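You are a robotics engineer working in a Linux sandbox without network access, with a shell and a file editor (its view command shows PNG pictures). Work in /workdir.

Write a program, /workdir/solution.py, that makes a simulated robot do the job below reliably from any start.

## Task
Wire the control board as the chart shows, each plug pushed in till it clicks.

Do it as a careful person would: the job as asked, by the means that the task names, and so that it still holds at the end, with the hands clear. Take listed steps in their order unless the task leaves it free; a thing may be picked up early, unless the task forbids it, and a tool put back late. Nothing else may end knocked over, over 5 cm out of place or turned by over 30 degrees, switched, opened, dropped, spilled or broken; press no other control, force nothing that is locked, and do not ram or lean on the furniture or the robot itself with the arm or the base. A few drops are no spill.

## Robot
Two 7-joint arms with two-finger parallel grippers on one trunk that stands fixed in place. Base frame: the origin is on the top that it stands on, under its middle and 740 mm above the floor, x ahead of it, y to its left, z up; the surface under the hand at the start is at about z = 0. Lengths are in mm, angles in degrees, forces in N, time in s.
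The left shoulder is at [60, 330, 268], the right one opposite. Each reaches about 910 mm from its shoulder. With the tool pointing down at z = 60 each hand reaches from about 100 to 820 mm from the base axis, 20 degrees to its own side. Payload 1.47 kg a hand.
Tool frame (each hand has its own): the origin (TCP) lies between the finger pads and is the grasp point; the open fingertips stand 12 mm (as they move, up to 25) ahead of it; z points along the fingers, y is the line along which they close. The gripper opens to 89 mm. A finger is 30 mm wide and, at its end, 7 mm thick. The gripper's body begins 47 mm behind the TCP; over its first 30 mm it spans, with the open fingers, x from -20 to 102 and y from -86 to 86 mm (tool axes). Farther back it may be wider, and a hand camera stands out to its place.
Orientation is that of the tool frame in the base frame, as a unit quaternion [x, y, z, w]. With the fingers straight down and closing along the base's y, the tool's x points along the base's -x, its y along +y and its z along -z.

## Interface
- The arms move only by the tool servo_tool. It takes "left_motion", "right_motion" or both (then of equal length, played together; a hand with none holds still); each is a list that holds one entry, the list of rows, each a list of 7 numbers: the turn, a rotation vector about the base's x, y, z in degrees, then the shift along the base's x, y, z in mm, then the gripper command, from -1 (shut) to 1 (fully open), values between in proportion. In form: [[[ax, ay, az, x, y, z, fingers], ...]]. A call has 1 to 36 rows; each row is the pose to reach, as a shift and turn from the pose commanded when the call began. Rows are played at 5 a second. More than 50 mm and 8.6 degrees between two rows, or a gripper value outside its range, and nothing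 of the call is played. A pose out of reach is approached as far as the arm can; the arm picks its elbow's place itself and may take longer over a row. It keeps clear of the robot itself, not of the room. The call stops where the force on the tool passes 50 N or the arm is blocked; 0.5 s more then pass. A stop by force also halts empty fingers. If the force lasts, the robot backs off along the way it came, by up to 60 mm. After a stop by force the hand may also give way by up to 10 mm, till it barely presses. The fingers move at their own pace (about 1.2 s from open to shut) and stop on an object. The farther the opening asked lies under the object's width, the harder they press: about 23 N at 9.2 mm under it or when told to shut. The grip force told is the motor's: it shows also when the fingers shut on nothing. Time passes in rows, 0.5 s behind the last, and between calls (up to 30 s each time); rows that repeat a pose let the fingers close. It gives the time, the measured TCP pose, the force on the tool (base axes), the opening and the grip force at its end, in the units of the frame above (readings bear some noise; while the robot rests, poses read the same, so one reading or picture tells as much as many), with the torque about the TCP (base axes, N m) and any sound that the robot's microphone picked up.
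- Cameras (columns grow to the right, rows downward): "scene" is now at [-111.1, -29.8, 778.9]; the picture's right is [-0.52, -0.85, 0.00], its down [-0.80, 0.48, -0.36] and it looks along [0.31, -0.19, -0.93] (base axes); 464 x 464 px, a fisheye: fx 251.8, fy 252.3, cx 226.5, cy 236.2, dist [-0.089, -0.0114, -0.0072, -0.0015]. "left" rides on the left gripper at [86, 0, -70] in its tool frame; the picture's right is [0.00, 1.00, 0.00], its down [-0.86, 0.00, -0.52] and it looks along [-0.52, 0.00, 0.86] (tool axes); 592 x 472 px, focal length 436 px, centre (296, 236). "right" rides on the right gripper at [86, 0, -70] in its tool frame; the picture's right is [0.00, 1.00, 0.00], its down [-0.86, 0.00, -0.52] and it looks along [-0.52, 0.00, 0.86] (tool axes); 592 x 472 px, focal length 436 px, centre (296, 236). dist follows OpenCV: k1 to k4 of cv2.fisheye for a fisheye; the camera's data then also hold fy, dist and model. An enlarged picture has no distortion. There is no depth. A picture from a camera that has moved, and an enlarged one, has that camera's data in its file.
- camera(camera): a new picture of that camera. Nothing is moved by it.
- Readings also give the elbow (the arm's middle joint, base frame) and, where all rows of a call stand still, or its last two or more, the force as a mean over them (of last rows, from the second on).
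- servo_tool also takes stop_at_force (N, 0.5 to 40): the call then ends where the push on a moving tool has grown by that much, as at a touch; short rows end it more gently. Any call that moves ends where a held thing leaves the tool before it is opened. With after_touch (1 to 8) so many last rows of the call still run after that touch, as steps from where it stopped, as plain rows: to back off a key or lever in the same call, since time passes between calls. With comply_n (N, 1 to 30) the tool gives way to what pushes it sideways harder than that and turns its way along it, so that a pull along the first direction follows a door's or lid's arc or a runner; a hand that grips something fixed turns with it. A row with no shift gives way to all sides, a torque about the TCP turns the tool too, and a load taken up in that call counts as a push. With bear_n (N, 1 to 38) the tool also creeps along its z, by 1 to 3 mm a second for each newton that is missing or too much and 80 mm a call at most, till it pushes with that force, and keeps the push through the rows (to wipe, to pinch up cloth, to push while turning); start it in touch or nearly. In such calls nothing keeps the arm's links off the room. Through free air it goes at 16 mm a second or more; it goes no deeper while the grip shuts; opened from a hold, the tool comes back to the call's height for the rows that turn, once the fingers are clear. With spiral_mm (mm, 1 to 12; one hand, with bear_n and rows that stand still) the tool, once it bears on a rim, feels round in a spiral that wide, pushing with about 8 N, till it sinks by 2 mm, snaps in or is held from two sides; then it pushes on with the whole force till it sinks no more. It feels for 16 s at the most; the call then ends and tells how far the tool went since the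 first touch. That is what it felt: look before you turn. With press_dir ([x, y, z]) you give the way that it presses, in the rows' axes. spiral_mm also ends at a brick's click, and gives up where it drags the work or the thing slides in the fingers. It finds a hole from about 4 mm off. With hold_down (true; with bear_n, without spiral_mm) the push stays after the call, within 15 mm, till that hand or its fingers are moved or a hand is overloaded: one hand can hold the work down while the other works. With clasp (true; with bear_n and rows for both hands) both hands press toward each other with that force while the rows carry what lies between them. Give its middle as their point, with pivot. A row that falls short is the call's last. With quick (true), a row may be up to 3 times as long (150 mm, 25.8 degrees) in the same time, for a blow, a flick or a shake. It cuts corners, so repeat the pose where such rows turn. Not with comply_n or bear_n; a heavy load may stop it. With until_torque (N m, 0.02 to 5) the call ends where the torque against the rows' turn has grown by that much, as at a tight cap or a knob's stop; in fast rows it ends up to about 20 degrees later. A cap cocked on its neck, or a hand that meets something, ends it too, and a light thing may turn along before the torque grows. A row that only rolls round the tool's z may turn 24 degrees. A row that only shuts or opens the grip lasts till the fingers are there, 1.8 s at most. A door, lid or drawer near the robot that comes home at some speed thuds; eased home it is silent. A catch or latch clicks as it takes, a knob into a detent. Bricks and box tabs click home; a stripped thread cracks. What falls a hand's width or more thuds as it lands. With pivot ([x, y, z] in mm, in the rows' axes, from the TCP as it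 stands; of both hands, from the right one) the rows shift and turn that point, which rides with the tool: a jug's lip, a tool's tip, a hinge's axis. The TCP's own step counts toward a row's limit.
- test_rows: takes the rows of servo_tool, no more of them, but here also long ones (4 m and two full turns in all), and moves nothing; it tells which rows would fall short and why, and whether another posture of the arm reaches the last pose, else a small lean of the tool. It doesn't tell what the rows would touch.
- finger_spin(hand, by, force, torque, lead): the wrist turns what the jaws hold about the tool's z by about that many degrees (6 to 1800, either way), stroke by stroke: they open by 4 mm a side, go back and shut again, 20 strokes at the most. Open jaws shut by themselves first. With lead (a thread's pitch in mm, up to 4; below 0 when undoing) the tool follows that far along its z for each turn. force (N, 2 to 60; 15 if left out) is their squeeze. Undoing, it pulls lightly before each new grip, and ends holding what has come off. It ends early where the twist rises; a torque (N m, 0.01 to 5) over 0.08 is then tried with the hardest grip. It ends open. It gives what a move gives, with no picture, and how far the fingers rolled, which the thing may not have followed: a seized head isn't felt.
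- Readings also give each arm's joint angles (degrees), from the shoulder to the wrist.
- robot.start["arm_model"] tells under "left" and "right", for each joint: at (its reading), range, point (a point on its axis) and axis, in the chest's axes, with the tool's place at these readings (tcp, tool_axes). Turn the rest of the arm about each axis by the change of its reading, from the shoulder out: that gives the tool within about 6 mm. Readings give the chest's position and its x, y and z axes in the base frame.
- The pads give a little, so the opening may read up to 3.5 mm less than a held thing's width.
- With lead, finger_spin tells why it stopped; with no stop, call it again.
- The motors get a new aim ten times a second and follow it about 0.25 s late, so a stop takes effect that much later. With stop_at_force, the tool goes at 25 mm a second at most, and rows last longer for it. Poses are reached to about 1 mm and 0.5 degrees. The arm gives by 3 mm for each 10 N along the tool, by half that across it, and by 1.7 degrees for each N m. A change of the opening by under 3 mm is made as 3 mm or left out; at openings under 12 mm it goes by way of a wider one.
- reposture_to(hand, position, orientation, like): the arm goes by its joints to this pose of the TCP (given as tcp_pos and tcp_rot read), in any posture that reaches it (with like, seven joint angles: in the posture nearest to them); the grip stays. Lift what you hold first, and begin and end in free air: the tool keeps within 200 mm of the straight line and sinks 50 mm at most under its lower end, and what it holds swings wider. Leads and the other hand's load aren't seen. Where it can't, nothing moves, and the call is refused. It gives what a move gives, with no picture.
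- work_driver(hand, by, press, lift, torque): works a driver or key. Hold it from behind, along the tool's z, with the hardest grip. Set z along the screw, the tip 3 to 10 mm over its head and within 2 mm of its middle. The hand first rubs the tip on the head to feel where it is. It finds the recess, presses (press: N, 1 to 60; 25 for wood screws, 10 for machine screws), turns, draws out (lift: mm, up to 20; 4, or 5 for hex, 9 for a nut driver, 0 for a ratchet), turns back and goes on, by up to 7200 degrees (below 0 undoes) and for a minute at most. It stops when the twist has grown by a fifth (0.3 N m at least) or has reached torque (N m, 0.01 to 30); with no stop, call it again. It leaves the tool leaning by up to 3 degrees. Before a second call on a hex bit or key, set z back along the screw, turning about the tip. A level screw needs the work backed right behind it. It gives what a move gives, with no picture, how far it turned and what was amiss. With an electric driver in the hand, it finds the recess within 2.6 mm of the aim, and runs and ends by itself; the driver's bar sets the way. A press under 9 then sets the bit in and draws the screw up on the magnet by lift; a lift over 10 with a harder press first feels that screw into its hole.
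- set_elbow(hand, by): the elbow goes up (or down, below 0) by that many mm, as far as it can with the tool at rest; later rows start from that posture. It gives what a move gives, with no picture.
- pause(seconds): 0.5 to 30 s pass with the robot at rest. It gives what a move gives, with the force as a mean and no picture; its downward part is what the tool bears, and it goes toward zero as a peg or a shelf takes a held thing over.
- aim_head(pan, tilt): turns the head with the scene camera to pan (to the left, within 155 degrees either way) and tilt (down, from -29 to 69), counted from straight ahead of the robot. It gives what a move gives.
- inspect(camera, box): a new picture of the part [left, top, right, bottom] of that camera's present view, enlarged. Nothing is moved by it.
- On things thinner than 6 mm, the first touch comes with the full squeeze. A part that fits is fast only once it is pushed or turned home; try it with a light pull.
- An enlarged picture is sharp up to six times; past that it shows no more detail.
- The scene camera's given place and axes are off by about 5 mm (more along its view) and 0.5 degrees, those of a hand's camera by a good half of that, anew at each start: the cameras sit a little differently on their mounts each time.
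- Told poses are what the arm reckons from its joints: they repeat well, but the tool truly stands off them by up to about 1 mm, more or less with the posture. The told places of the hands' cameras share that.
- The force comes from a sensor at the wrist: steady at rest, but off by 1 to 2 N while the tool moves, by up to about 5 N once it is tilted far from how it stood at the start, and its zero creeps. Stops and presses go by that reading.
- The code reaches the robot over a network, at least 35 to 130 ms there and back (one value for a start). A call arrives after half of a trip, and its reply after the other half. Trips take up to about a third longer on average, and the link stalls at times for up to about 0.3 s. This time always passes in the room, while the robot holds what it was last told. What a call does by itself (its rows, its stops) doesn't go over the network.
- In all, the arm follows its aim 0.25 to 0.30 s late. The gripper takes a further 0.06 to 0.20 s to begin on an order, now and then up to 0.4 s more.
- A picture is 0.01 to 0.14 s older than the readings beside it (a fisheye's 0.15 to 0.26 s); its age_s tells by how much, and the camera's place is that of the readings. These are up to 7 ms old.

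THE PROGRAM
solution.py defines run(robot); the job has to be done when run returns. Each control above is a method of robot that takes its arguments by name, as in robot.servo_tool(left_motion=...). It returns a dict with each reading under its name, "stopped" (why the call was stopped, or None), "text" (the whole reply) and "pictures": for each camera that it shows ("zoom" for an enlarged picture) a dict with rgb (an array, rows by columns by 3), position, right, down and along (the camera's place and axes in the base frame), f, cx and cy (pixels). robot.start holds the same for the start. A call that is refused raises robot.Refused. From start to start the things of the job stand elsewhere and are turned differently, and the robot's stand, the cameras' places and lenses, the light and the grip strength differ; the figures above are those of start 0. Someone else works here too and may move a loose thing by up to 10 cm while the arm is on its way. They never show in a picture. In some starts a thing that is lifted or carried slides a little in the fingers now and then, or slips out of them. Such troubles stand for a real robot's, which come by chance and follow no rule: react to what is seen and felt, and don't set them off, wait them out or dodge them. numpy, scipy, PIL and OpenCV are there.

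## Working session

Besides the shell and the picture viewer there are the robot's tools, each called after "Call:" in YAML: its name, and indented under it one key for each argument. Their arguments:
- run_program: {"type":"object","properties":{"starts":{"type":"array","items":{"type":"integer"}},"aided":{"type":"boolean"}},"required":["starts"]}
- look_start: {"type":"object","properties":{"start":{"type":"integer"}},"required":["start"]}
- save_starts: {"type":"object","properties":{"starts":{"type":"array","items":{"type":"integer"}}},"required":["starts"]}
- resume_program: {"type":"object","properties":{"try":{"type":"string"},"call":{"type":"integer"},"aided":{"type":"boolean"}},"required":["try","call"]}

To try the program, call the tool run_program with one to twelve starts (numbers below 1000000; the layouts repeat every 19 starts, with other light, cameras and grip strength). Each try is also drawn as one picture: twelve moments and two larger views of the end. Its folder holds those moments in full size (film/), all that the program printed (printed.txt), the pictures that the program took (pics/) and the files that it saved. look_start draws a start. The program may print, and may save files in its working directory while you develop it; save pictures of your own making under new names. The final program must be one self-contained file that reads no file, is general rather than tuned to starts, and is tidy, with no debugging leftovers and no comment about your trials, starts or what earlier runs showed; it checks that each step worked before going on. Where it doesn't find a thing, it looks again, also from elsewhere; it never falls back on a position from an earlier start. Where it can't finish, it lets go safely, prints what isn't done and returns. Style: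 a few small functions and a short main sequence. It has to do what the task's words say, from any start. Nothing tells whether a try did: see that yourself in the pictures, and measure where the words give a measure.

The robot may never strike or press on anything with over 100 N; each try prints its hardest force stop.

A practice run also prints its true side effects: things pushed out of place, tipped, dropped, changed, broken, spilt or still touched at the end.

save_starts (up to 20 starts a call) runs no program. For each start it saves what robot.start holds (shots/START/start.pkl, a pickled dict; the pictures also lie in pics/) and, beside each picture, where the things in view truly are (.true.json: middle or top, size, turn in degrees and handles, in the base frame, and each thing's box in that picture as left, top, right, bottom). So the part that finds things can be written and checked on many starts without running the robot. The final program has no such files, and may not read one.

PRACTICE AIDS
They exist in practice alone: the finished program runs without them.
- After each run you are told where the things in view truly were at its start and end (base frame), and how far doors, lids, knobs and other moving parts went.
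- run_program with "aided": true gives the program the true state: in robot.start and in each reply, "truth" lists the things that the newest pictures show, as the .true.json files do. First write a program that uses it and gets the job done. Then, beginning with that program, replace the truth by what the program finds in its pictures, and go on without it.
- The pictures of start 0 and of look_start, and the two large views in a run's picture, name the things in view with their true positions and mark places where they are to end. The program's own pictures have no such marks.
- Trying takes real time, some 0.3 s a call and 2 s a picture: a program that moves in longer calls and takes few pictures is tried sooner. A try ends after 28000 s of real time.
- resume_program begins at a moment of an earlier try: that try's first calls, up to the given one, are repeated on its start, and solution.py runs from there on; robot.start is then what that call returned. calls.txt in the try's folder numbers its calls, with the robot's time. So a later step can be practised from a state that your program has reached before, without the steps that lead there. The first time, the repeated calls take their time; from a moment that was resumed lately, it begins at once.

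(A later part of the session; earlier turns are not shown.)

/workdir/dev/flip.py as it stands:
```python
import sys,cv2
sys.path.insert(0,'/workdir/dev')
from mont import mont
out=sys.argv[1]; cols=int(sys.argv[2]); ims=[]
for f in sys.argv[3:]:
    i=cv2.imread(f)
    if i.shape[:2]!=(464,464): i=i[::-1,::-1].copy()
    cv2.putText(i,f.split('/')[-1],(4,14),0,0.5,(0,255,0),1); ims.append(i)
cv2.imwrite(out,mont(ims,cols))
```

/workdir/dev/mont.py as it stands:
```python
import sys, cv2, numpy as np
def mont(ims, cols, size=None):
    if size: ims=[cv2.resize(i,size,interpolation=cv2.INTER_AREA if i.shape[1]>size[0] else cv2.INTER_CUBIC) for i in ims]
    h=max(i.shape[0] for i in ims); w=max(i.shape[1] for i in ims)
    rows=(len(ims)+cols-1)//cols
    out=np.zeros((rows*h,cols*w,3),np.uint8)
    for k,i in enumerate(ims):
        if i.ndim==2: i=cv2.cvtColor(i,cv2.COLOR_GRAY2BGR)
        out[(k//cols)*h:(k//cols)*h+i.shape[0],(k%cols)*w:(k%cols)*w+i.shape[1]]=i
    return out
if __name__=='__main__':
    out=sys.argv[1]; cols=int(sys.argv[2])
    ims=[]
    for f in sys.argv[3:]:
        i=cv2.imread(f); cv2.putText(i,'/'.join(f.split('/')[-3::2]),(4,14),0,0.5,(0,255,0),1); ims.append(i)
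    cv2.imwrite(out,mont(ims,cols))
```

View /workdir/dev/v.png

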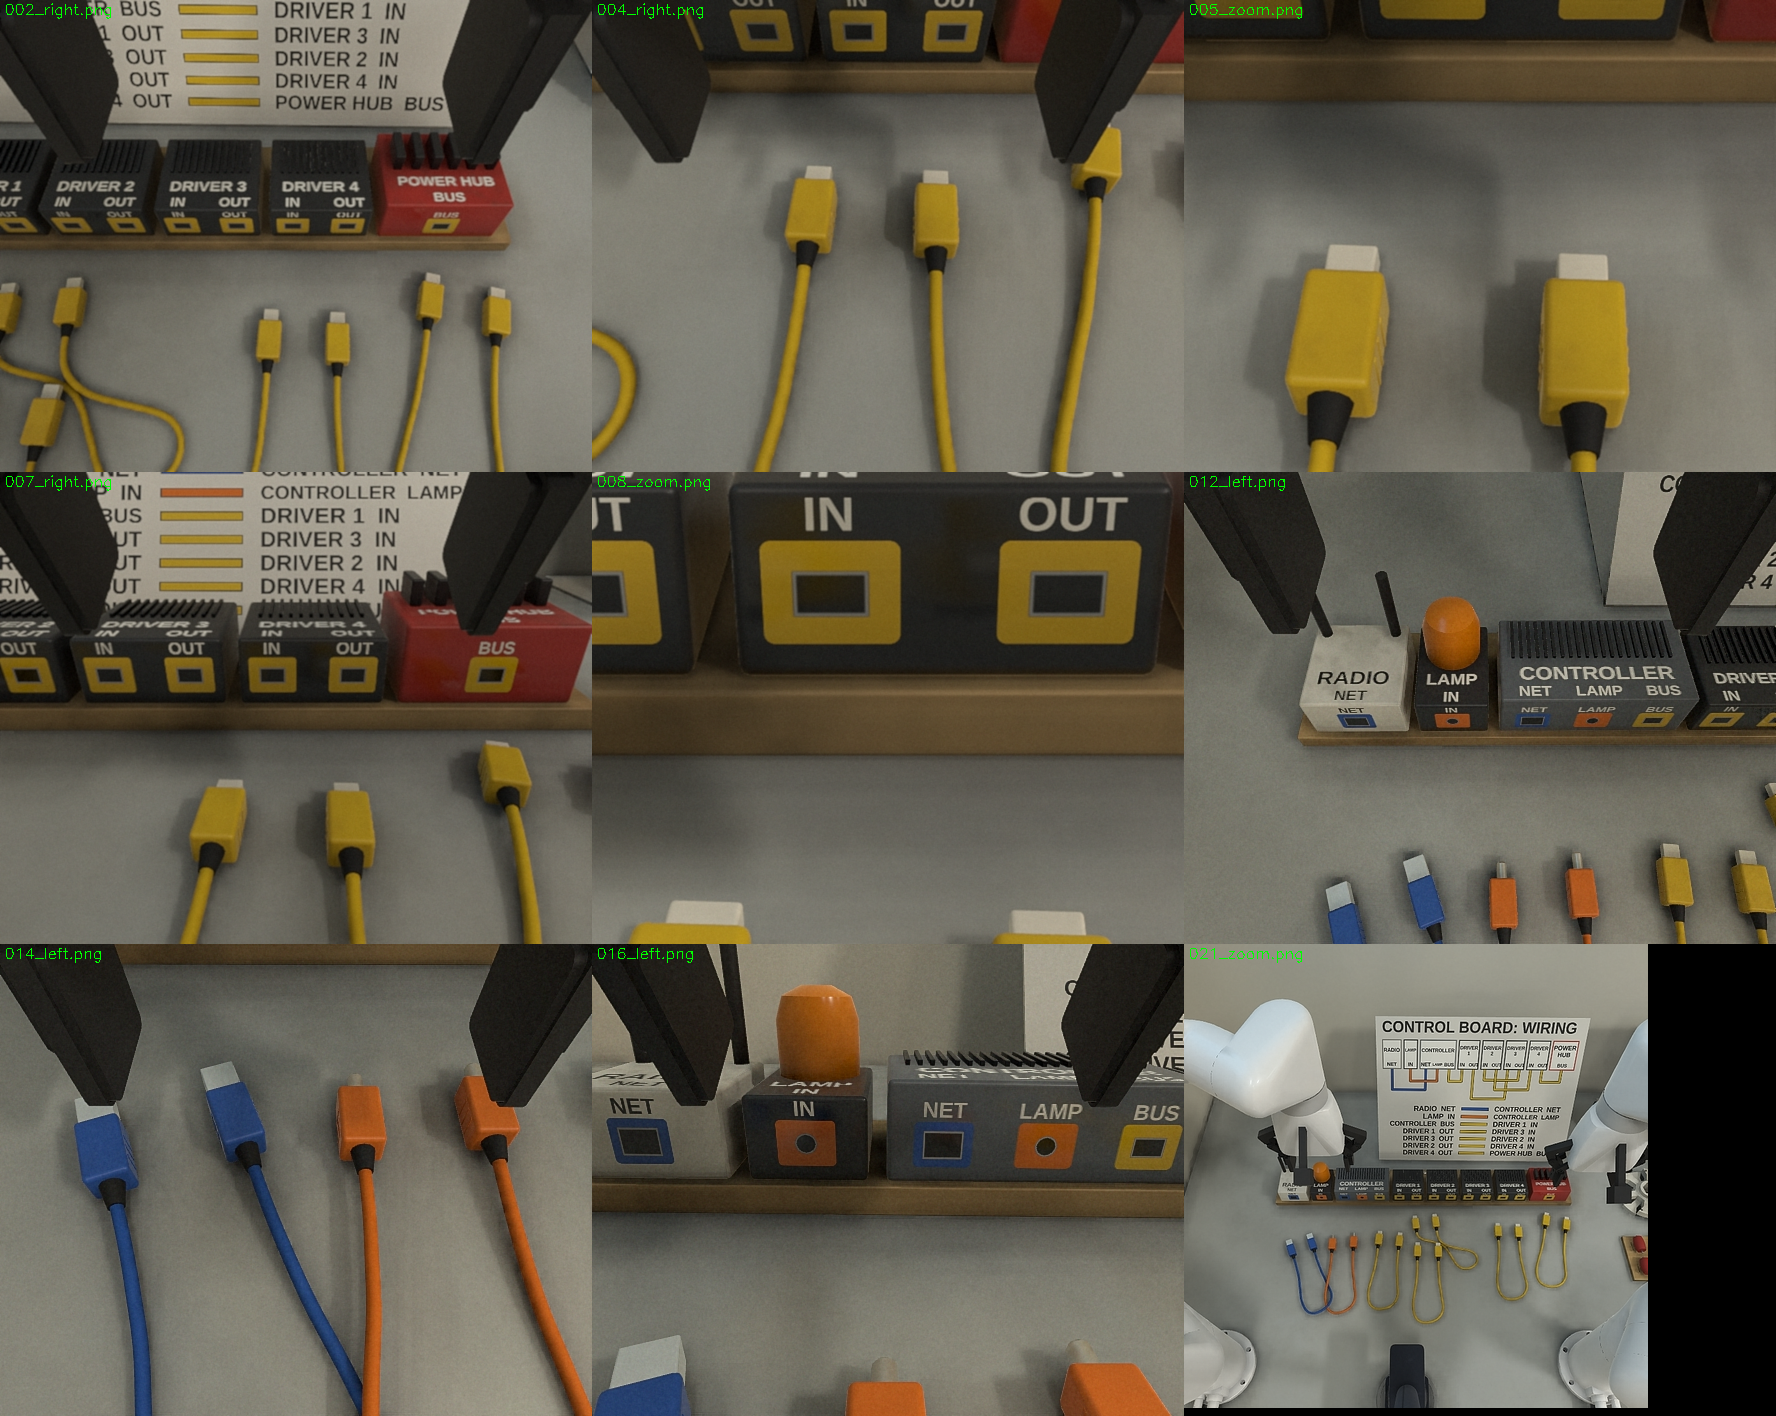

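```bash
cd /workdir; cat > dev/base.py <<'EOF'
import numpy as np, pickle, json
from scipy.spatial.transform import Rotation as Rot
DOWN=Rot.from_quat([0,1,0,0])
def ori(yaw=0,pitch=0):
    # pitch>0: fingers point forward
    return Rot.from_euler('z',yaw,degrees=True)*Rot.from_euler('y',-pitch,degrees=True)*DOWN
class R:
    def __init__(s,robot):
        s.r=robot; s.last=robot.start; s.grip={'left':1,'right':1}; s.n=0; s.log=[]
        s.cmd={h:s.pose(h) for h in ('left','right')}
    def pose(s,h): return np.array(s.last[h+'_tcp_pos'],float),Rot.from_quat(s.last[h+'_tcp_rot'])
    def go(s,h,p,rot=None,g=None,step=40,hold=0,**kw):
        p0,r0=s.cmd[h]
        if rot is None: rot=r0
        if g is not None: s.grip[h]=g
        d=np.array(p)-p0; rv=(rot*r0.inv()).as_rotvec(degrees=True)
        n=int(max(1,np.ceil(np.linalg.norm(d)/step),np.ceil(np.linalg.norm(rv)/8)))
        rows=[[*(rv*k/n),*(d*k/n),s.grip[h]] for k in range(1,n+1)]
        rows+= [rows[-1]]*hold
        s.last=s.r.servo_tool(**{h+'_motion':[[list(map(float,r)) for r in rows]]},**kw)
        s.cmd[h]=(np.array(p,float),rot) if not s.last['stopped'] else s.pose(h)
        return s.last
    def repost(s,h,p,rot,**kw):
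        s.last=s.r.reposture_to(hand=h,position=list(map(float,p)),orientation=list(map(float,rot.as_quat())),**kw)
        s.cmd[h]=s.pose(h)
        return s.last
    def snap(s,cam,name,box=None):
        r=s.r.camera(camera=cam) if box is None else s.r.inspect(camera=cam,box=box)
        pickle.dump(r,open(name+'.pkl','wb'))
        return r
    def show(s,h,tag=''):
        l=s.last
        ex={k:v for k,v in l.items() if not k.startswith(('left_','right_','chest','head','left j','right j')) and k not in('text','truth','pictures','clock','stopped','arm_model')}
        print(tag,l['clock'],l[h+'_tcp_pos'],l[h+'_tcp_rot'],'F',l[h+'_contact_force'],'T',l[h+'_wrist_torque'],'gap',l[h+'_finger_gap'],l[h+'_gripper_force'],'J',l[h+'_joint angles'],'E',l[h+'_elbow'],l['stopped'],ex)
EOF
cat > solution.py <<'EOF'
import sys,os,time
sys.path.insert(0,'/workdir/dev')
def run(robot):
    from base import R,ori,np
    r=R(robot)
    robot.aim_head(pan=40,tilt=45)
    p0=r.cmd['left'][0]; p1=np.array([300,170,150])
    print(robot.test_rows(left_motion=[[[0,0,0,*map(float,p1-p0),1]]])['text'])
    for k in range(1,11):
        r.go('left',p0+(p1-p0)*k/10,ori(0,0)); r.show('left')
        if k in (5,6,7): r.snap('scene','s%d'%k)
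    r.go('left',p0,ori(0,0)); r.show('left')
    r.go('left',p1,ori(0,0)); r.show('left'); print(r.last['text'])
    r.snap('scene','se')
EOF
```

```text
(no output)
```

Call:
run_program:
  starts: [0]

```text
start 0: the program ran to its end; ended at 14 s after 18 calls; force stops 0; side effects: none; picture: runs/003_start0/film.png
truly, at the start (base frame, mm): blue network lead middle [211.0, 183.0, 4.0]; orange lamp lead middle [214.0, 129.0, 4.0]; yellow bus lead middle [221.0, 45.0, 3.0]; yellow bus lead middle [195.0, -40.0, 3.0]; yellow bus lead middle [289.0, -88.0, 3.0]; yellow bus plug middle [347.0, -18.0, 6.0], turned -84.0 degrees; yellow bus plug middle [351.0, -60.0, 6.0], turned -84.0 degrees; yellow bus lead middle [241.0, -206.0, 3.0]; yellow bus plug middle [329.0, -189.0, 6.0], turned -93.0 degrees; yellow bus plug middle [327.0, -231.0, 6.0], turned -93.0 degrees; yellow bus lead middle [265.0, -291.0, 3.0]; yellow bus plug middle [355.0, -292.0, 6.0], turned -104.0 degrees; yellow bus plug middle [344.0, -333.0, 6.0], turned -104.0 degrees; wiring chart middle [611.0, -147.0, 133.0], turned -91.0 degrees; white middle plate middle [420.0, -520.0, 15.0], turned -80.0 degrees; left roller board middle [270.0, -515.0, 5.0], turned -90.0 degrees
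truly, at the end (base frame, mm): blue network lead middle [211.0, 183.0, 4.0]; orange lamp lead middle [214.0, 129.0, 4.0]; yellow bus lead middle [221.0, 45.0, 3.0]; yellow bus lead middle [195.0, -40.0, 3.0]; yellow bus plug middle [283.0, -21.0, 6.0], turned -91.0 degrees; yellow bus plug middle [282.0, -63.0, 6.0], turned -91.0 degrees; yellow bus lead middle [289.0, -88.0, 3.0]; yellow bus plug middle [347.0, -18.0, 6.0], turned -84.0 degrees; yellow bus plug middle [351.0, -60.0, 6.0], turned -84.0 degrees; yellow bus lead middle [241.0, -206.0, 3.0]; yellow bus plug middle [329.0, -189.0, 6.0], turned -93.0 degrees; yellow bus plug middle [327.0, -231.0, 6.0], turned -93.0 degrees; yellow bus lead middle [265.0, -291.0, 3.0]; yellow bus plug middle [355.0, -292.0, 6.0], turned -104.0 degrees; yellow bus plug middle [344.0, -333.0, 6.0], turned -104.0 degrees; wiring chart middle [611.0, -147.0, 133.0], turned -91.0 degrees
 one'}
 10.6 [341.1, 159.5, 182.3] [0.009, 1.0, 0.01, -0.006] F [-0.3, -0.4, -0.2] T [0.06, -0.05, 0.0] gap 88.7 0.1 J [40.4, -23.9, -8.4, 147.6, -4.7, 57.4, -145.6] E [11.1, 381.9, 557.0] stopped in row 2 (left hand): the arm was blocked (forearm on something outside); the commanded pose is now the measured one {'the left forearm leant on something, up to 58 N': '', 'hardest press of base, trunk or arm so far': '47 N', 'stops so far': 4, 'stopped in row 2 (left hand)': 'the arm was blocked (forearm on something outside); the commanded pose is now the measured one'}
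 12.0 [437.7, 146.5, 266.3] [0.001, 1.0, 0.0, 0.001] F [-0.1, 0.0, -0.1] T [0.0, -0.02, -0.01] gap 88.7 0.1 J [39.3, -11.1, -12.4, 122.2, -2.6, 68.6, -152.1] E [62.0, 342.9, 564.9] None {'the left forearm leant on something, up to 6 N': '', 'hardest press of base, trunk or arm so far': '47 N', 'stops so far': 4}
 13.5 [351.0, 159.7, 192.2] [0.004, 1.0, 0.004, 0.002] F [0.6, 0.0, 0.4] T [0.0, 0.07, 0.0] gap 88.7 0.1 J [39.7, -23.9, -8.6, 146.1, -4.6, 57.7, -146.2] E [10.2, 382.0, 557.1] stopped in row 5 (left hand): the arm was blocked (forearm on something outside); the commanded pose is now the measured one {'the left forearm leant on something, up to 45 N': '', 'hardest press of base, trunk or arm so far': '47 N', 'stops so far': 5, 'stopped in row 5 (left hand)': 'the arm was blocked (forearm on something outside); the commanded pose is now the measured one'}
clock: 13.5
left_tcp_pos: [351.0, 159.7, 192.2]
left_tcp_rot: [0.004, 1.0, 0.004, 0.002]
left_contact_force: [0.6, 0.0, 0.4]
left_wrist_torque: [0.0, 0.07, 0.0]
left_finger_gap: 88.7
left_gripper_force: 0.1
left_joint angles: [39.7, -23.9, -8.6, 146.1, -4.6, 57.7, -146.2]
left_elbow: [10.2, 382.0, 557.1]
right_tcp_pos: [390.6, -248.5, 325.0]
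right_tcp_rot: [0.0, 1.0, 0.0, 0.0]
right_contact_force: [0.1, 0.6, 0.1]
right_wrist_torque: [-0.08, 0.02, 0.01]
right_finger_gap: 88.7
right_gripper_force: 0.0
right_joint angles: [74.3, -41.2, -42.3, 125.1, -26.4, 88.1, -139.2]
right_elbow: [49.9, -496.8, 513.8]
left joints allow a turn about the tool's z of: [80.0, -360.0]
the left forearm leant on something, up to 45 N
chest position: [-0.0, 0.0, 267.9]
chest axes: [[1.0, 0.0001, 0.0], [-0.0001, 1.0, 0.0004], [0.0, -0.0004, 1.0]]
head pan, tilt: [40.0, 45.0]
hardest press of base, trunk or arm so far: 47 N
stops so far: 5
stopped in row 5 (left hand): the arm was blocked (forearm on something outside); the commanded pose is now the measured one
```

```bash
cd /workdir; head -14 runs/003_start0/printed.txt | cut -c1-420;  cd runs/003_start0/pics; ls; python3 /workdir/dev/flip.py /workdir/dev/v.png 2 $(ls *scene.png | tail -4)
```

```text
every row is in reach
 3.0 [424.0, 149.3, 254.7] [0.001, 1.0, 0.002, 0.0] F [0.1, 0.2, -0.1] T [-0.03, 0.01, 0.0] gap 88.7 0.1 J [39.8, -13.3, -12.3, 126.2, -3.2, 66.9, -151.0] E [54.0, 350.0, 565.1] None {}
 3.8 [410.5, 151.8, 243.3] [0.001, 1.0, -0.001, 0.001] F [-0.5, 0.5, 0.0] T [-0.08, -0.08, 0.0] gap 88.7 0.0 J [39.8, -15.6, -11.8, 130.3, -3.5, 64.9, -150.2] E [44.0, 357.0, 563.8] None {}
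 4.5 [396.5, 154.1, 231.4] [0.001, 1.0, -0.001, 0.001] F [-0.1, 0.0, 0.0] T [0.01, -0.02, 0.0] gap 88.7 0.0 J [39.9, -17.8, -11.3, 134.2, -3.8, 63.2, -149.3] E [34.9, 364.1, 562.9] None {}
 5.3 [382.8, 155.9, 220.0] [0.001, 1.0, -0.001, 0.001] F [-0.2, 0.3, -0.2] T [-0.05, -0.02, -0.01] gap 88.7 0.0 J [39.9, -19.8, -10.7, 137.9, -4.1, 61.5, -148.3] E [26.9, 370.1, 561.0] None {}
 6.2 [368.8, 158.9, 208.5] [0.001, 1.0, -0.001, 0.001] F [-0.3, 0.2, -0.2] T [-0.02, -0.04, 0.01] gap 88.7 0.1 J [39.9, -21.9, -10.1, 141.6, -4.3, 59.9, -147.4] E [18.9, 376.0, 559.0] None {}
 7.1 [354.6, 159.8, 195.8] [0.003, 1.0, 0.001, 0.001] F [-0.2, 0.1, 0.3] T [-0.01, -0.03, 0.0] gap 88.7 0.0 J [40.0, -23.6, -9.3, 145.2, -4.5, 58.2, -146.5] E [12.1, 381.0, 557.0] None {'the left forearm leant on something, up to 30 N': ''}
 8.0 [352.7, 160.0, 193.8] [0.004, 1.0, 0.002, -0.002] F [-0.2, -0.1, -0.4] T [0.01, -0.03, 0.0] gap 88.7 0.1 J [40.2, -23.5, -9.3, 145.4, -4.5, 58.2, -146.4] E [12.1, 381.0, 557.0] stopped in row 1 (left hand): the arm was blocked (forearm on something outside); the commanded pose is now the measured one {'the left forearm leant on something, up to 47 N': '', 'hardest press of base, trunk or arm so far': '44 N', 'st
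 8.9 [350.0, 159.4, 190.8] [0.005, 1.0, 0.004, -0.002] F [-0.1, 0.0, 0.0] T [0.0, -0.02, 0.0] gap 88.7 0.1 J [40.2, -23.7, -9.1, 146.0, -4.6, 57.9, -146.2] E [11.9, 382.0, 557.3] stopped in row 1 (left hand): the arm was blocked (forearm on something outside); the commanded pose is now the measured one {'the left forearm leant on something, up to 40 N': '', 'hardest press of base, trunk or arm so far': '44 N', 'stops
 9.8 [347.8, 159.2, 188.7] [0.008, 1.0, 0.006, -0.003] F [-0.3, 0.0, -0.1] T [0.0, -0.06, 0.0] gap 88.7 0.2 J [40.3, -23.7, -8.9, 146.4, -4.6, 57.8, -146.2] E [11.9, 382.0, 557.3] stopped in row 2 (left hand): the arm was blocked (forearm on something outside); the commanded pose is now the measured one {'the left forearm leant on something, up to 47 N': '', 'hardest press of base, trunk or arm so far': '44 N', 'stop
 10.6 [341.1, 159.5, 182.3] [0.009, 1.0, 0.01, -0.006] F [-0.3, -0.4, -0.2] T [0.06, -0.05, 0.0] gap 88.7 0.1 J [40.4, -23.9, -8.4, 147.6, -4.7, 57.4, -145.6] E [11.1, 381.9, 557.0] stopped in row 2 (left hand): the arm was blocked (forearm on something outside); the commanded pose is now the measured one {'the left forearm leant on something, up to 58 N': '', 'hardest press of base, trunk or arm so far': '47 N', 'st
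 12.0 [437.7, 146.5, 266.3] [0.001, 1.0, 0.0, 0.001] F [-0.1, 0.0, -0.1] T [0.0, -0.02, -0.01] gap 88.7 0.1 J [39.3, -11.1, -12.4, 122.2, -2.6, 68.6, -152.1] E [62.0, 342.9, 564.9] None {'the left forearm leant on something, up to 6 N': '', 'hardest press of base, trunk or arm so far': '47 N', 'stops so far': 4}
 13.5 [351.0, 159.7, 192.2] [0.004, 1.0, 0.004, 0.002] F [0.6, 0.0, 0.4] T [0.0, 0.07, 0.0] gap 88.7 0.1 J [39.7, -23.9, -8.6, 146.1, -4.6, 57.7, -146.2] E [10.2, 382.0, 557.1] stopped in row 5 (left hand): the arm was blocked (forearm on something outside); the commanded pose is now the measured one {'the left forearm leant on something, up to 45 N': '', 'hardest press of base, trunk or arm so far': '47 N', 'stops s
clock: 13.5
000_left.json
000_left.png
000_right.json
000_right.png
000_scene.json
000_scene.png
009_scene.json
009_scene.png
011_scene.json
011_scene.png
013_scene.json
013_scene.png
020_scene.json
020_scene.png
```

View /workdir/dev/v.png

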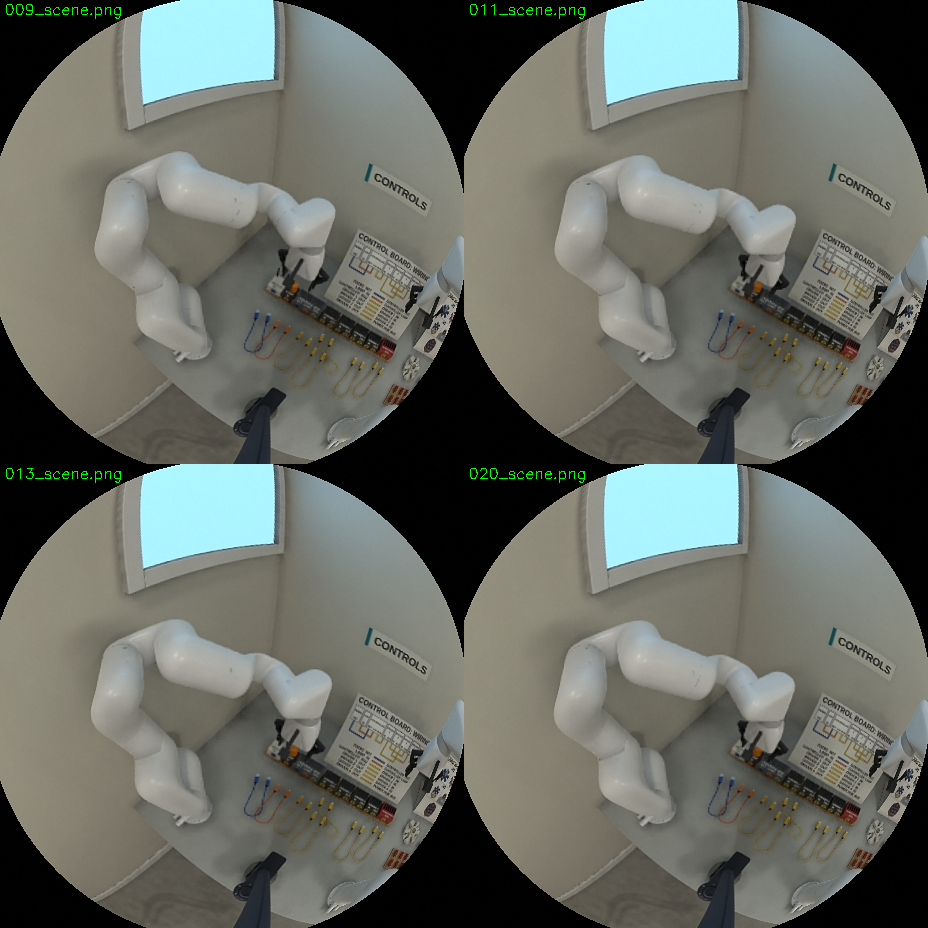

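```bash
cd /workdir; cat > dev/geo.py <<'EOF'
import numpy as np, cv2, pickle
def project(c,P):
    P=np.asarray(P,float)-c['position']
    x=P@c['right']; y=P@c['down']; z=P@c['along']
    if c.get('model')=='fisheye':
        r=np.hypot(x,y); th=np.arctan2(r,z); k=c['dist']
        d=th*(1+k[0]*th**2+k[1]*th**4+k[2]*th**6+k[3]*th**8)/np.maximum(r,1e-9)
        return np.stack([c['cx']+c['f']*x*d,c['cy']+c['fy']*y*d],-1)
    return np.stack([c['cx']+c['f']*x/z,c['cy']+c.get('fy',c['f'])*y/z],-1)
def ray(c,uv):
    uv=np.asarray(uv,float)
    return ((uv[...,0:1]-c['cx'])/c['f'])*c['right']+((uv[...,1:2]-c['cy'])/c['f'])*c['down']+c['along']
def onz(c,uv,z):
    d=ray(c,uv); return c['position']+d*((z-c['position'][2])/d[...,2:3])
def ortho(c,x0,x1,y0,y1,z,res):
    xs=np.arange(x1,x0,-res); ys=np.arange(y1,y0,-res)
    X,Y=np.meshgrid(xs,ys,indexing='ij')
    uv=project(c,np.stack([X,Y,np.full_like(X,z)],-1)).astype(np.float32)
    return cv2.remap(c['rgb'],uv[...,0],uv[...,1],cv2.INTER_LINEAR)
EOF
cat > dev/t2.py <<'EOF'
import sys; sys.path.insert(0,'/workdir/dev')
from geo import *; from mont import mont
ims=[]
for s in range(19):
    st=pickle.load(open(f'shots/{s}/start.pkl','rb'))
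    im=ortho(st['pictures']['scene'],-100,800,-700,800,0,4)[...,::-1].copy()
    for y in (400,500,600,700): cv2.line(im,(int((800-y)/4),0),(int((800-y)/4),10),(0,0,255)); cv2.line(im,(int((800-y)/4),110),(int((800-y)/4),120),(0,0,255))
    cv2.putText(im,str(s),(150,14),0,0.5,(0,255,0),1)
    ims.append(im)
cv2.imwrite('dev/v.png',mont(ims,4))
EOF
python3 dev/t2.py
```

```text
(no output)
```

View /workdir/dev/v.png

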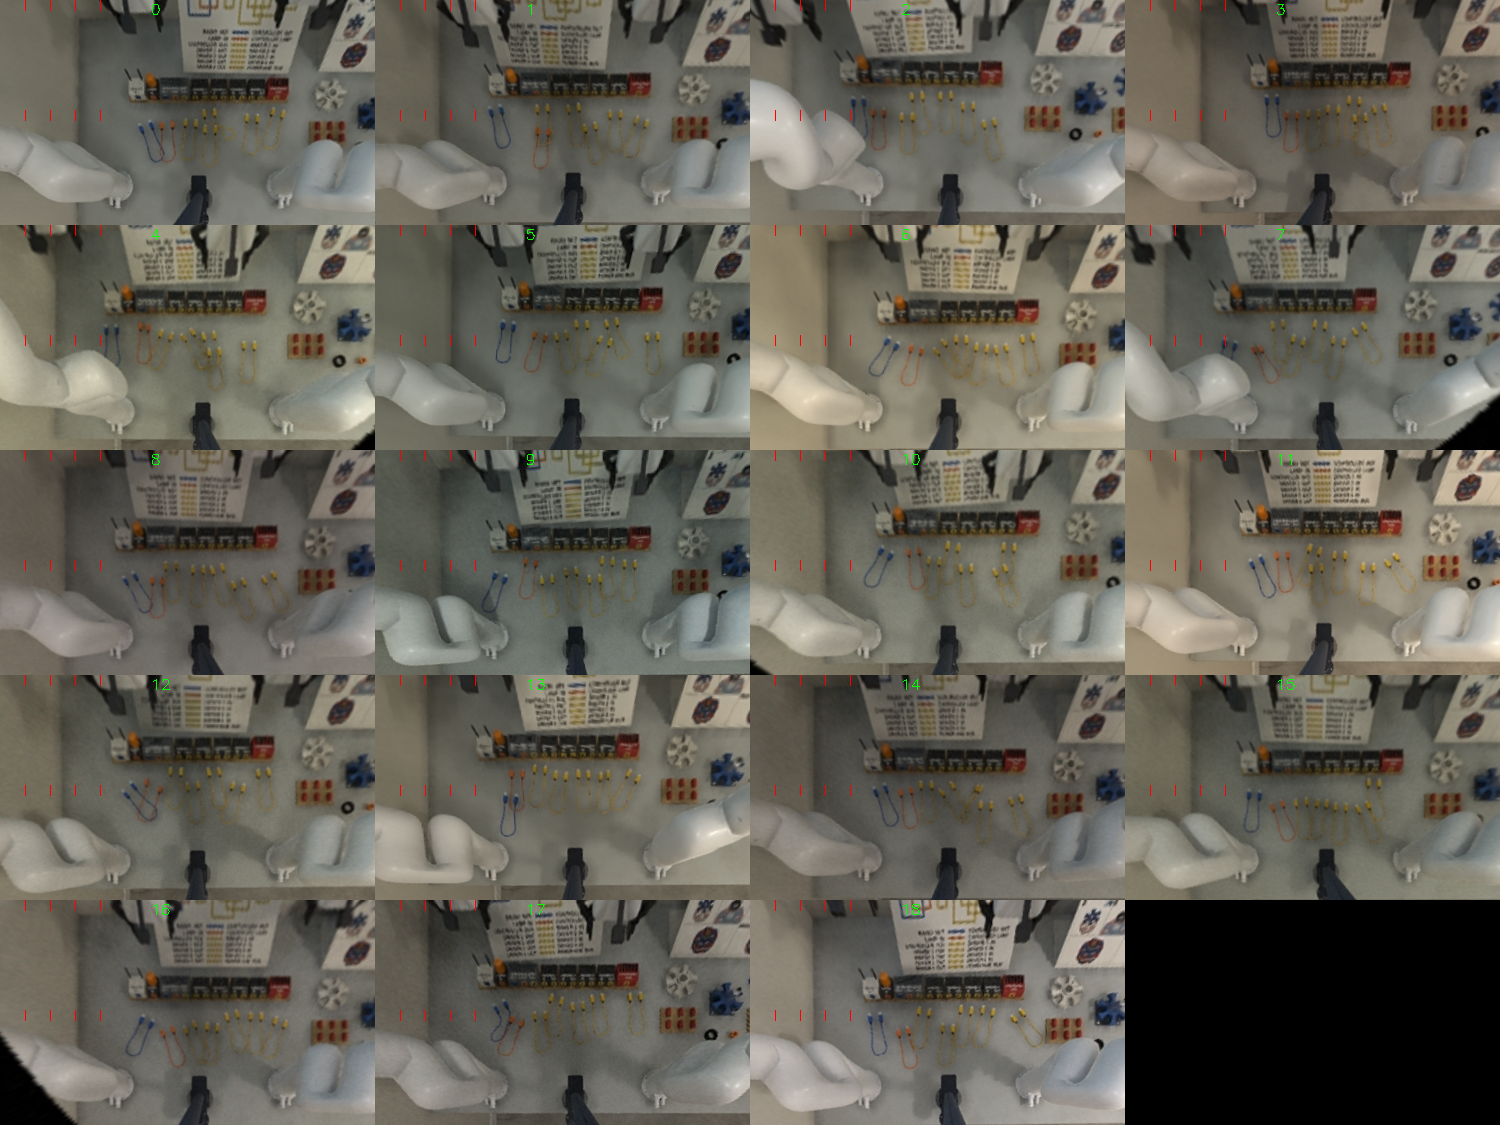

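```bash
cd /workdir; cat > dev/kin.py <<'EOF'
import numpy as np
from scipy.spatial.transform import Rotation as Rot
from scipy.optimize import least_squares
class Arm:
    def __init__(s,start,h):
        m=start['arm_model'][h]; s.at=np.array(m['at']); s.pt=np.array(m['point'])+np.array(start['chest position']); s.ax=np.array(m['axis'])
        s.ax/=np.linalg.norm(s.ax,axis=1)[:,None]
        s.tcp=np.array(m['tcp'])+np.array(start['chest position']); s.R=Rot.from_matrix(np.array(m['tool_axes']).T); s.range=np.array(m['range'])
    def fk(s,q):
        R=np.eye(3); t=np.zeros(3); pts=[]; axs=[]
        for i in range(7):
            pts.append(R@s.pt[i]+t); axs.append(R@s.ax[i])
            r=Rot.from_rotvec(s.ax[i]*np.radians(q[i]-s.at[i])).as_matrix()
            t=R@(s.pt[i]-r@s.pt[i])+t; R=R@r
        return R@s.tcp+t, Rot.from_matrix(R)*s.R, np.array(pts), np.array(axs)
    def ik(s,p,rot,q0,fix=None):
        def f(q):
            t,r,pts,axs=s.fk(q)
            e=[*(t-p),*(200*(r*rot.inv()).as_rotvec())]
            if fix: e.append(fix(q,pts,axs))
            return np.r_[e,0.001*(q-q0)]
        x=least_squares(f,np.clip(q0,s.range[:,0]+1,s.range[:,1]-1),bounds=(s.range[:,0],s.range[:,1]))
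        return x.x,np.linalg.norm(x.fun[:6])
EOF
cat > dev/t3.py <<'EOF'
import sys,pickle; sys.path.insert(0,'/workdir/dev')
from kin import *; from base import ori
np.set_printoptions(precision=0,suppress=True,linewidth=200)
st=pickle.load(open('shots/0/start.pkl','rb'))
a=Arm(st,'left')
t,r,pts,axs=a.fk([40.0, -23.6, -9.3, 145.2, -4.5, 58.2, -146.5]); print(t,pts[3],axs[3]*100,pts[3]+axs[3]*65)
for s in range(19):
    s0=pickle.load(open(f'shots/{s}/start.pkl','rb')); t,r,pts,axs=a.fk(s0['left_joint angles']); print(s,t-s0['left_tcp_pos'],pts[3],pts[3]+axs[3]*65)
for p in ([300,240,10],[400,240,30],[250,150,150],[300,330,200],[430,400,30],[300,50,10],[250,330,10]):
  print(p)
  for j1 in (-80,-40,0,40,80,120,150):
    az=np.degrees(np.arctan2(330-p[1],p[0]-60))
    q,e=a.ik(np.array(p),ori(0,0),np.array([j1,0,az-j1,130,0,50,-170.]),lambda q,pts,axs:q[0]-j1)
    t,r,pts,axs=a.fk(q)
    print('  ',q,round(e,1),pts[3],pts[3]+axs[3]*65)
EOF
python3 dev/t3.py
```

```text
[354. 160. 196.] [ 12. 381. 557.] [52. 85. -6.] [ 46. 437. 553.]
0 [ 0. -0.  0.] [ 63. 343. 565.] [ 93. 401. 563.]
1 [ 0. -0.  0.] [ 14. 384. 557.] [ 37. 444. 550.]
2 [ 0. -0.  0.] [ 25. 246. 551.] [  3. 305. 566.]
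3 [-0.  0. -0.] [ 67. 339. 565.] [ 97. 397. 563.]
4 [-0.  0. -0.] [ 66. 322. 565.] [ 55. 386. 567.]
5 [ 0.  0. -0.] [ 56. 349. 565.] [ 84. 408. 561.]
6 [-0.  0. -0.] [ 80. 327. 565.] [111. 384. 563.]
7 [-0. -1.  0.] [ 34. 306. 563.] [ 16. 369. 567.]
8 [-0. -1. -0.] [ 44. 360. 564.] [ 72. 419. 559.]
9 [ 0. -0. -0.] [ 73. 423. 550.] [106. 476. 532.]
10 [-0. -1.  0.] [ 79. 328. 565.] [111. 385. 563.]
11 [ 0. -0. -0.] [ 37. 366. 563.] [ 64. 425. 557.]
12 [ 0. -0. -0.] [ 37. 417. 552.] [ 78. 465. 540.]
13 [-0. -0.  0.] [ 87. 472. 528.] [125. 516. 501.]
14 [ 0. -0.  0.] [ 57. 348. 565.] [ 87. 406. 562.]
15 [ 0. -0.  0.] [  6. 428. 544.] [ 44. 479. 533.]
16 [ 0. -0.  1.] [ 78. 322. 565.] [109. 379. 565.]
17 [-0. -0. -0.] [ 51. 401. 557.] [ 64. 463. 542.]
18 [ 1. -0.  0.] [ 51. 397. 558.] [ 74. 456. 545.]
[300, 240, 10]
   [ -87.   53.   89.  164.  -79.   55. -107.] 3.6 [125. 561. 443.] [126. 600. 392.]
   [ -36.   -9.   65.  169.   26.   17. -175.] 9.0 [ 67. 276. 561.] [ 98. 332. 570.]
   [   0.   -8.   24.  172.   12.   16. -168.] 0.0 [ 65. 308. 565.] [ 92. 368. 569.]
   [  40.   -8.  -23.  172.  -12.   16. -152.] 0.0 [ 78. 342. 565.] [ 97. 404. 561.]
   [  80.  -16.  -73.  169.  -46.   22. -128.] 0.0 [ 98. 406. 553.] [106. 468. 536.]
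   [ 126.    7.  -97.  168.   24.   15. -175.] 16.5 [ 85. 276. 560.] [116. 332. 567.]
   [ 152.   10. -123.  170.   25.   18. -175.] 5.2 [ 62. 281. 562.] [ 93. 338. 571.]
[400, 240, 30]
   [ -83.   -7.  100.  154.   14.   25. -175.] 6.4 [106. 281. 558.] [125. 342. 565.]
   [ -40.    5.   53.  153.   -9.   24. -159.] 0.0 [129. 333. 558.] [143. 396. 553.]
   [   0.    3.   15.  153.   -2.   24. -164.] 0.0 [125. 317. 558.] [141. 380. 557.]
   [  40.    3.  -25.  153.    3.   24. -167.] 0.0 [122. 307. 558.] [139. 369. 560.]
   [  80.    6.  -63.  153.   13.   25. -175.] 0.0 [116. 284. 557.] [135. 346. 563.]
   [ 120.  -10. -109.  153.  -21.   26. -150.] 0.0 [136. 362. 554.] [148. 425. 544.]
   [ 150.   -4. -136.  153.   -6.   24. -161.] 0.0 [127. 327. 558.] [142. 390. 555.]
[250, 150, 150]
   [-80.  61. 127. 159. -47.  74. -97.] 0.0 [143. 560. 437.] [186. 578. 392.]
   [ -17.  -62.   56.  157.   47.   77. -175.] 11.0 [-161.  216.  431.] [-148.  258.  479.]
   [   0.  -50.   43.  161.   35.   65. -166.] 0.0 [-139.  294.  486.] [-110.  342.  520.]
   [  40.  -38.    4.  163.    3.   55. -139.] 0.0 [-49. 417. 531.] [ -4. 464. 534.]
   [  80.  -46.  -37.  162.  -29.   61. -112.] 0.0 [ 60. 514. 502.] [106. 549. 474.]
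   [120. -90. -60. 156. -63. 101. -81.] 0.0 [246. 561. 295.] [274. 545. 239.]
   [ 165.   61. -125.  158.   47.   76. -175.] 7.2 [-162.  225.  435.] [-148.  267.  482.]
[300, 330, 200]
   [ -13.  -46.   18.  157.    7.   69. -175.] 37.6 [-107.  275.  508.] [-107.  339.  522.]
   [  -3.  -47.    6.  160.    2.   68. -175.] 19.9 [-120.  314.  505.] [-119.  379.  510.]
   [   6.  -48.   -5.  160.   -4.   68. -175.] 3.1 [-122.  353.  502.] [-119.  418.  498.]
   [  40.  -58.  -33.  158.  -29.   76. -152.] 0.0 [-93. 496. 462.] [-73. 550. 432.]
   [  80.  -92.  -49.  153.  -53.  109. -121.] 0.0 [ 48. 627. 290.] [ 90. 632. 241.]
   [ 172.   47. -168.  159.    4.   68. -175.] 28.6 [-115.  295.  506.] [-114.  359.  516.]
   [ 175.   47. -172.  159.    3.   68. -175.] 23.3 [-118.  307.  505.] [-117.  371.  512.]
[430, 400, 30]
   [ -80.   17.   65.  147.  -32.   30. -167.] 0.0 [125. 427. 541.] [108. 488. 524.]
   [ -44.    9.   32.  148.  -17.   25. -175.] 11.1 [143. 371. 551.] [130. 434. 546.]
   [  -5.    6.   -4.  150.  -13.   23. -175.] 21.6 [142. 341. 554.] [133. 405. 554.]
   [  35.    4.  -43.  152.  -11.   22. -175.] 29.5 [127. 327. 558.] [118. 391. 561.]
   [  82.  -82.  -90.  141.  -85.   84. -138.] 0.5 [ 69. 625. 307.] [ 68. 634. 243.]
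   [ 118.  -11. -131.  148.  -20.   27. -175.] 3.7 [137. 390. 549.] [122. 452. 540.]
   [ 146.   -8. -156.  148.  -16.   25. -175.] 14.2 [144. 362. 552.] [132. 426. 548.]
[300, 50, 10]
   [ -80.  -14.  134.  149.   26.   23. -150.] 0.0 [ 79. 219. 543.] [131. 256. 555.]
   [ -48.  -42.  104.  145.   65.   45. -175.] 4.8 [-42. 142. 475.] [  1. 166. 518.]
   [   0.   14.   45.  149.  -25.   23. -112.] 0.0 [165. 293. 544.] [210. 339. 533.]
   [  40.    9.    9.  150.   -4.   21. -128.] 0.0 [130. 261. 549.] [179. 304. 547.]
   [  80.   11.  -28.  150.   14.   22. -141.] 0.0 [102. 237. 548.] [153. 277. 553.]
   [ 120.   25.  -64.  147.   47.   31. -165.] 0.0 [ 29. 182. 525.] [ 80. 214. 549.]
   [ 150.  -37. -107.  145.  -62.   41.  -87.] 0.0 [250. 382. 491.] [283. 423. 453.]
[250, 330, 10]
   [-114.   77.   90.  172.  -88.   82. -122.] 22.0 [ -9. 612. 333.] [-15. 625. 269.]
   [ -24.  -11.   34.  181.    5.   11. -175.] 29.7 [ 58. 297. 564.] [ 68. 361. 571.]
   [   3.  -19.   -5.  181.   -7.   20. -175.] 12.4 [ 16. 337. 562.] [ 14. 402. 560.]
   [  40.  -35.  -67.  180.  -67.   35. -140.] 0.0 [-25. 465. 519.] [-47. 516. 485.]
   [  60.  -77.  -90.  174.  -88.   80. -126.] 13.5 [-36. 604. 334.] [-44. 617. 270.]
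   [ 120.    5. -147.  179.  -85.   -5. -121.] 30.4 [ 93. 331. 564.] [ 64. 389. 567.]
   [ 167.   15. -158.  181.    4.   16. -175.] 22.8 [ 35. 304. 563.] [ 44. 368. 570.]
```

```bash
cd /workdir; cat > solution.py <<'EOF'
import sys,os,time
sys.path.insert(0,'/workdir/dev')
def run(robot):
    from base import R,ori,np
    r=R(robot)
    r.go('left',[470,330,300],ori(0,0)); r.show('left')
    k=0
    r.go('right',[340,-250,200],ori(0,0)); 
    for y in (-260,-180,-100,-20,60,140):
        for (x,z,yaw,pitch) in ((340,90,0,30),(370,110,0,0),(350,100,25,15),(350,100,-25,15)):
            r.go('right',[x,y,z],ori(yaw,pitch),hold=1); r.show('right')
            r.snap('right','c%02d'%k); k+=1
EOF
```

```text
(no output)
```

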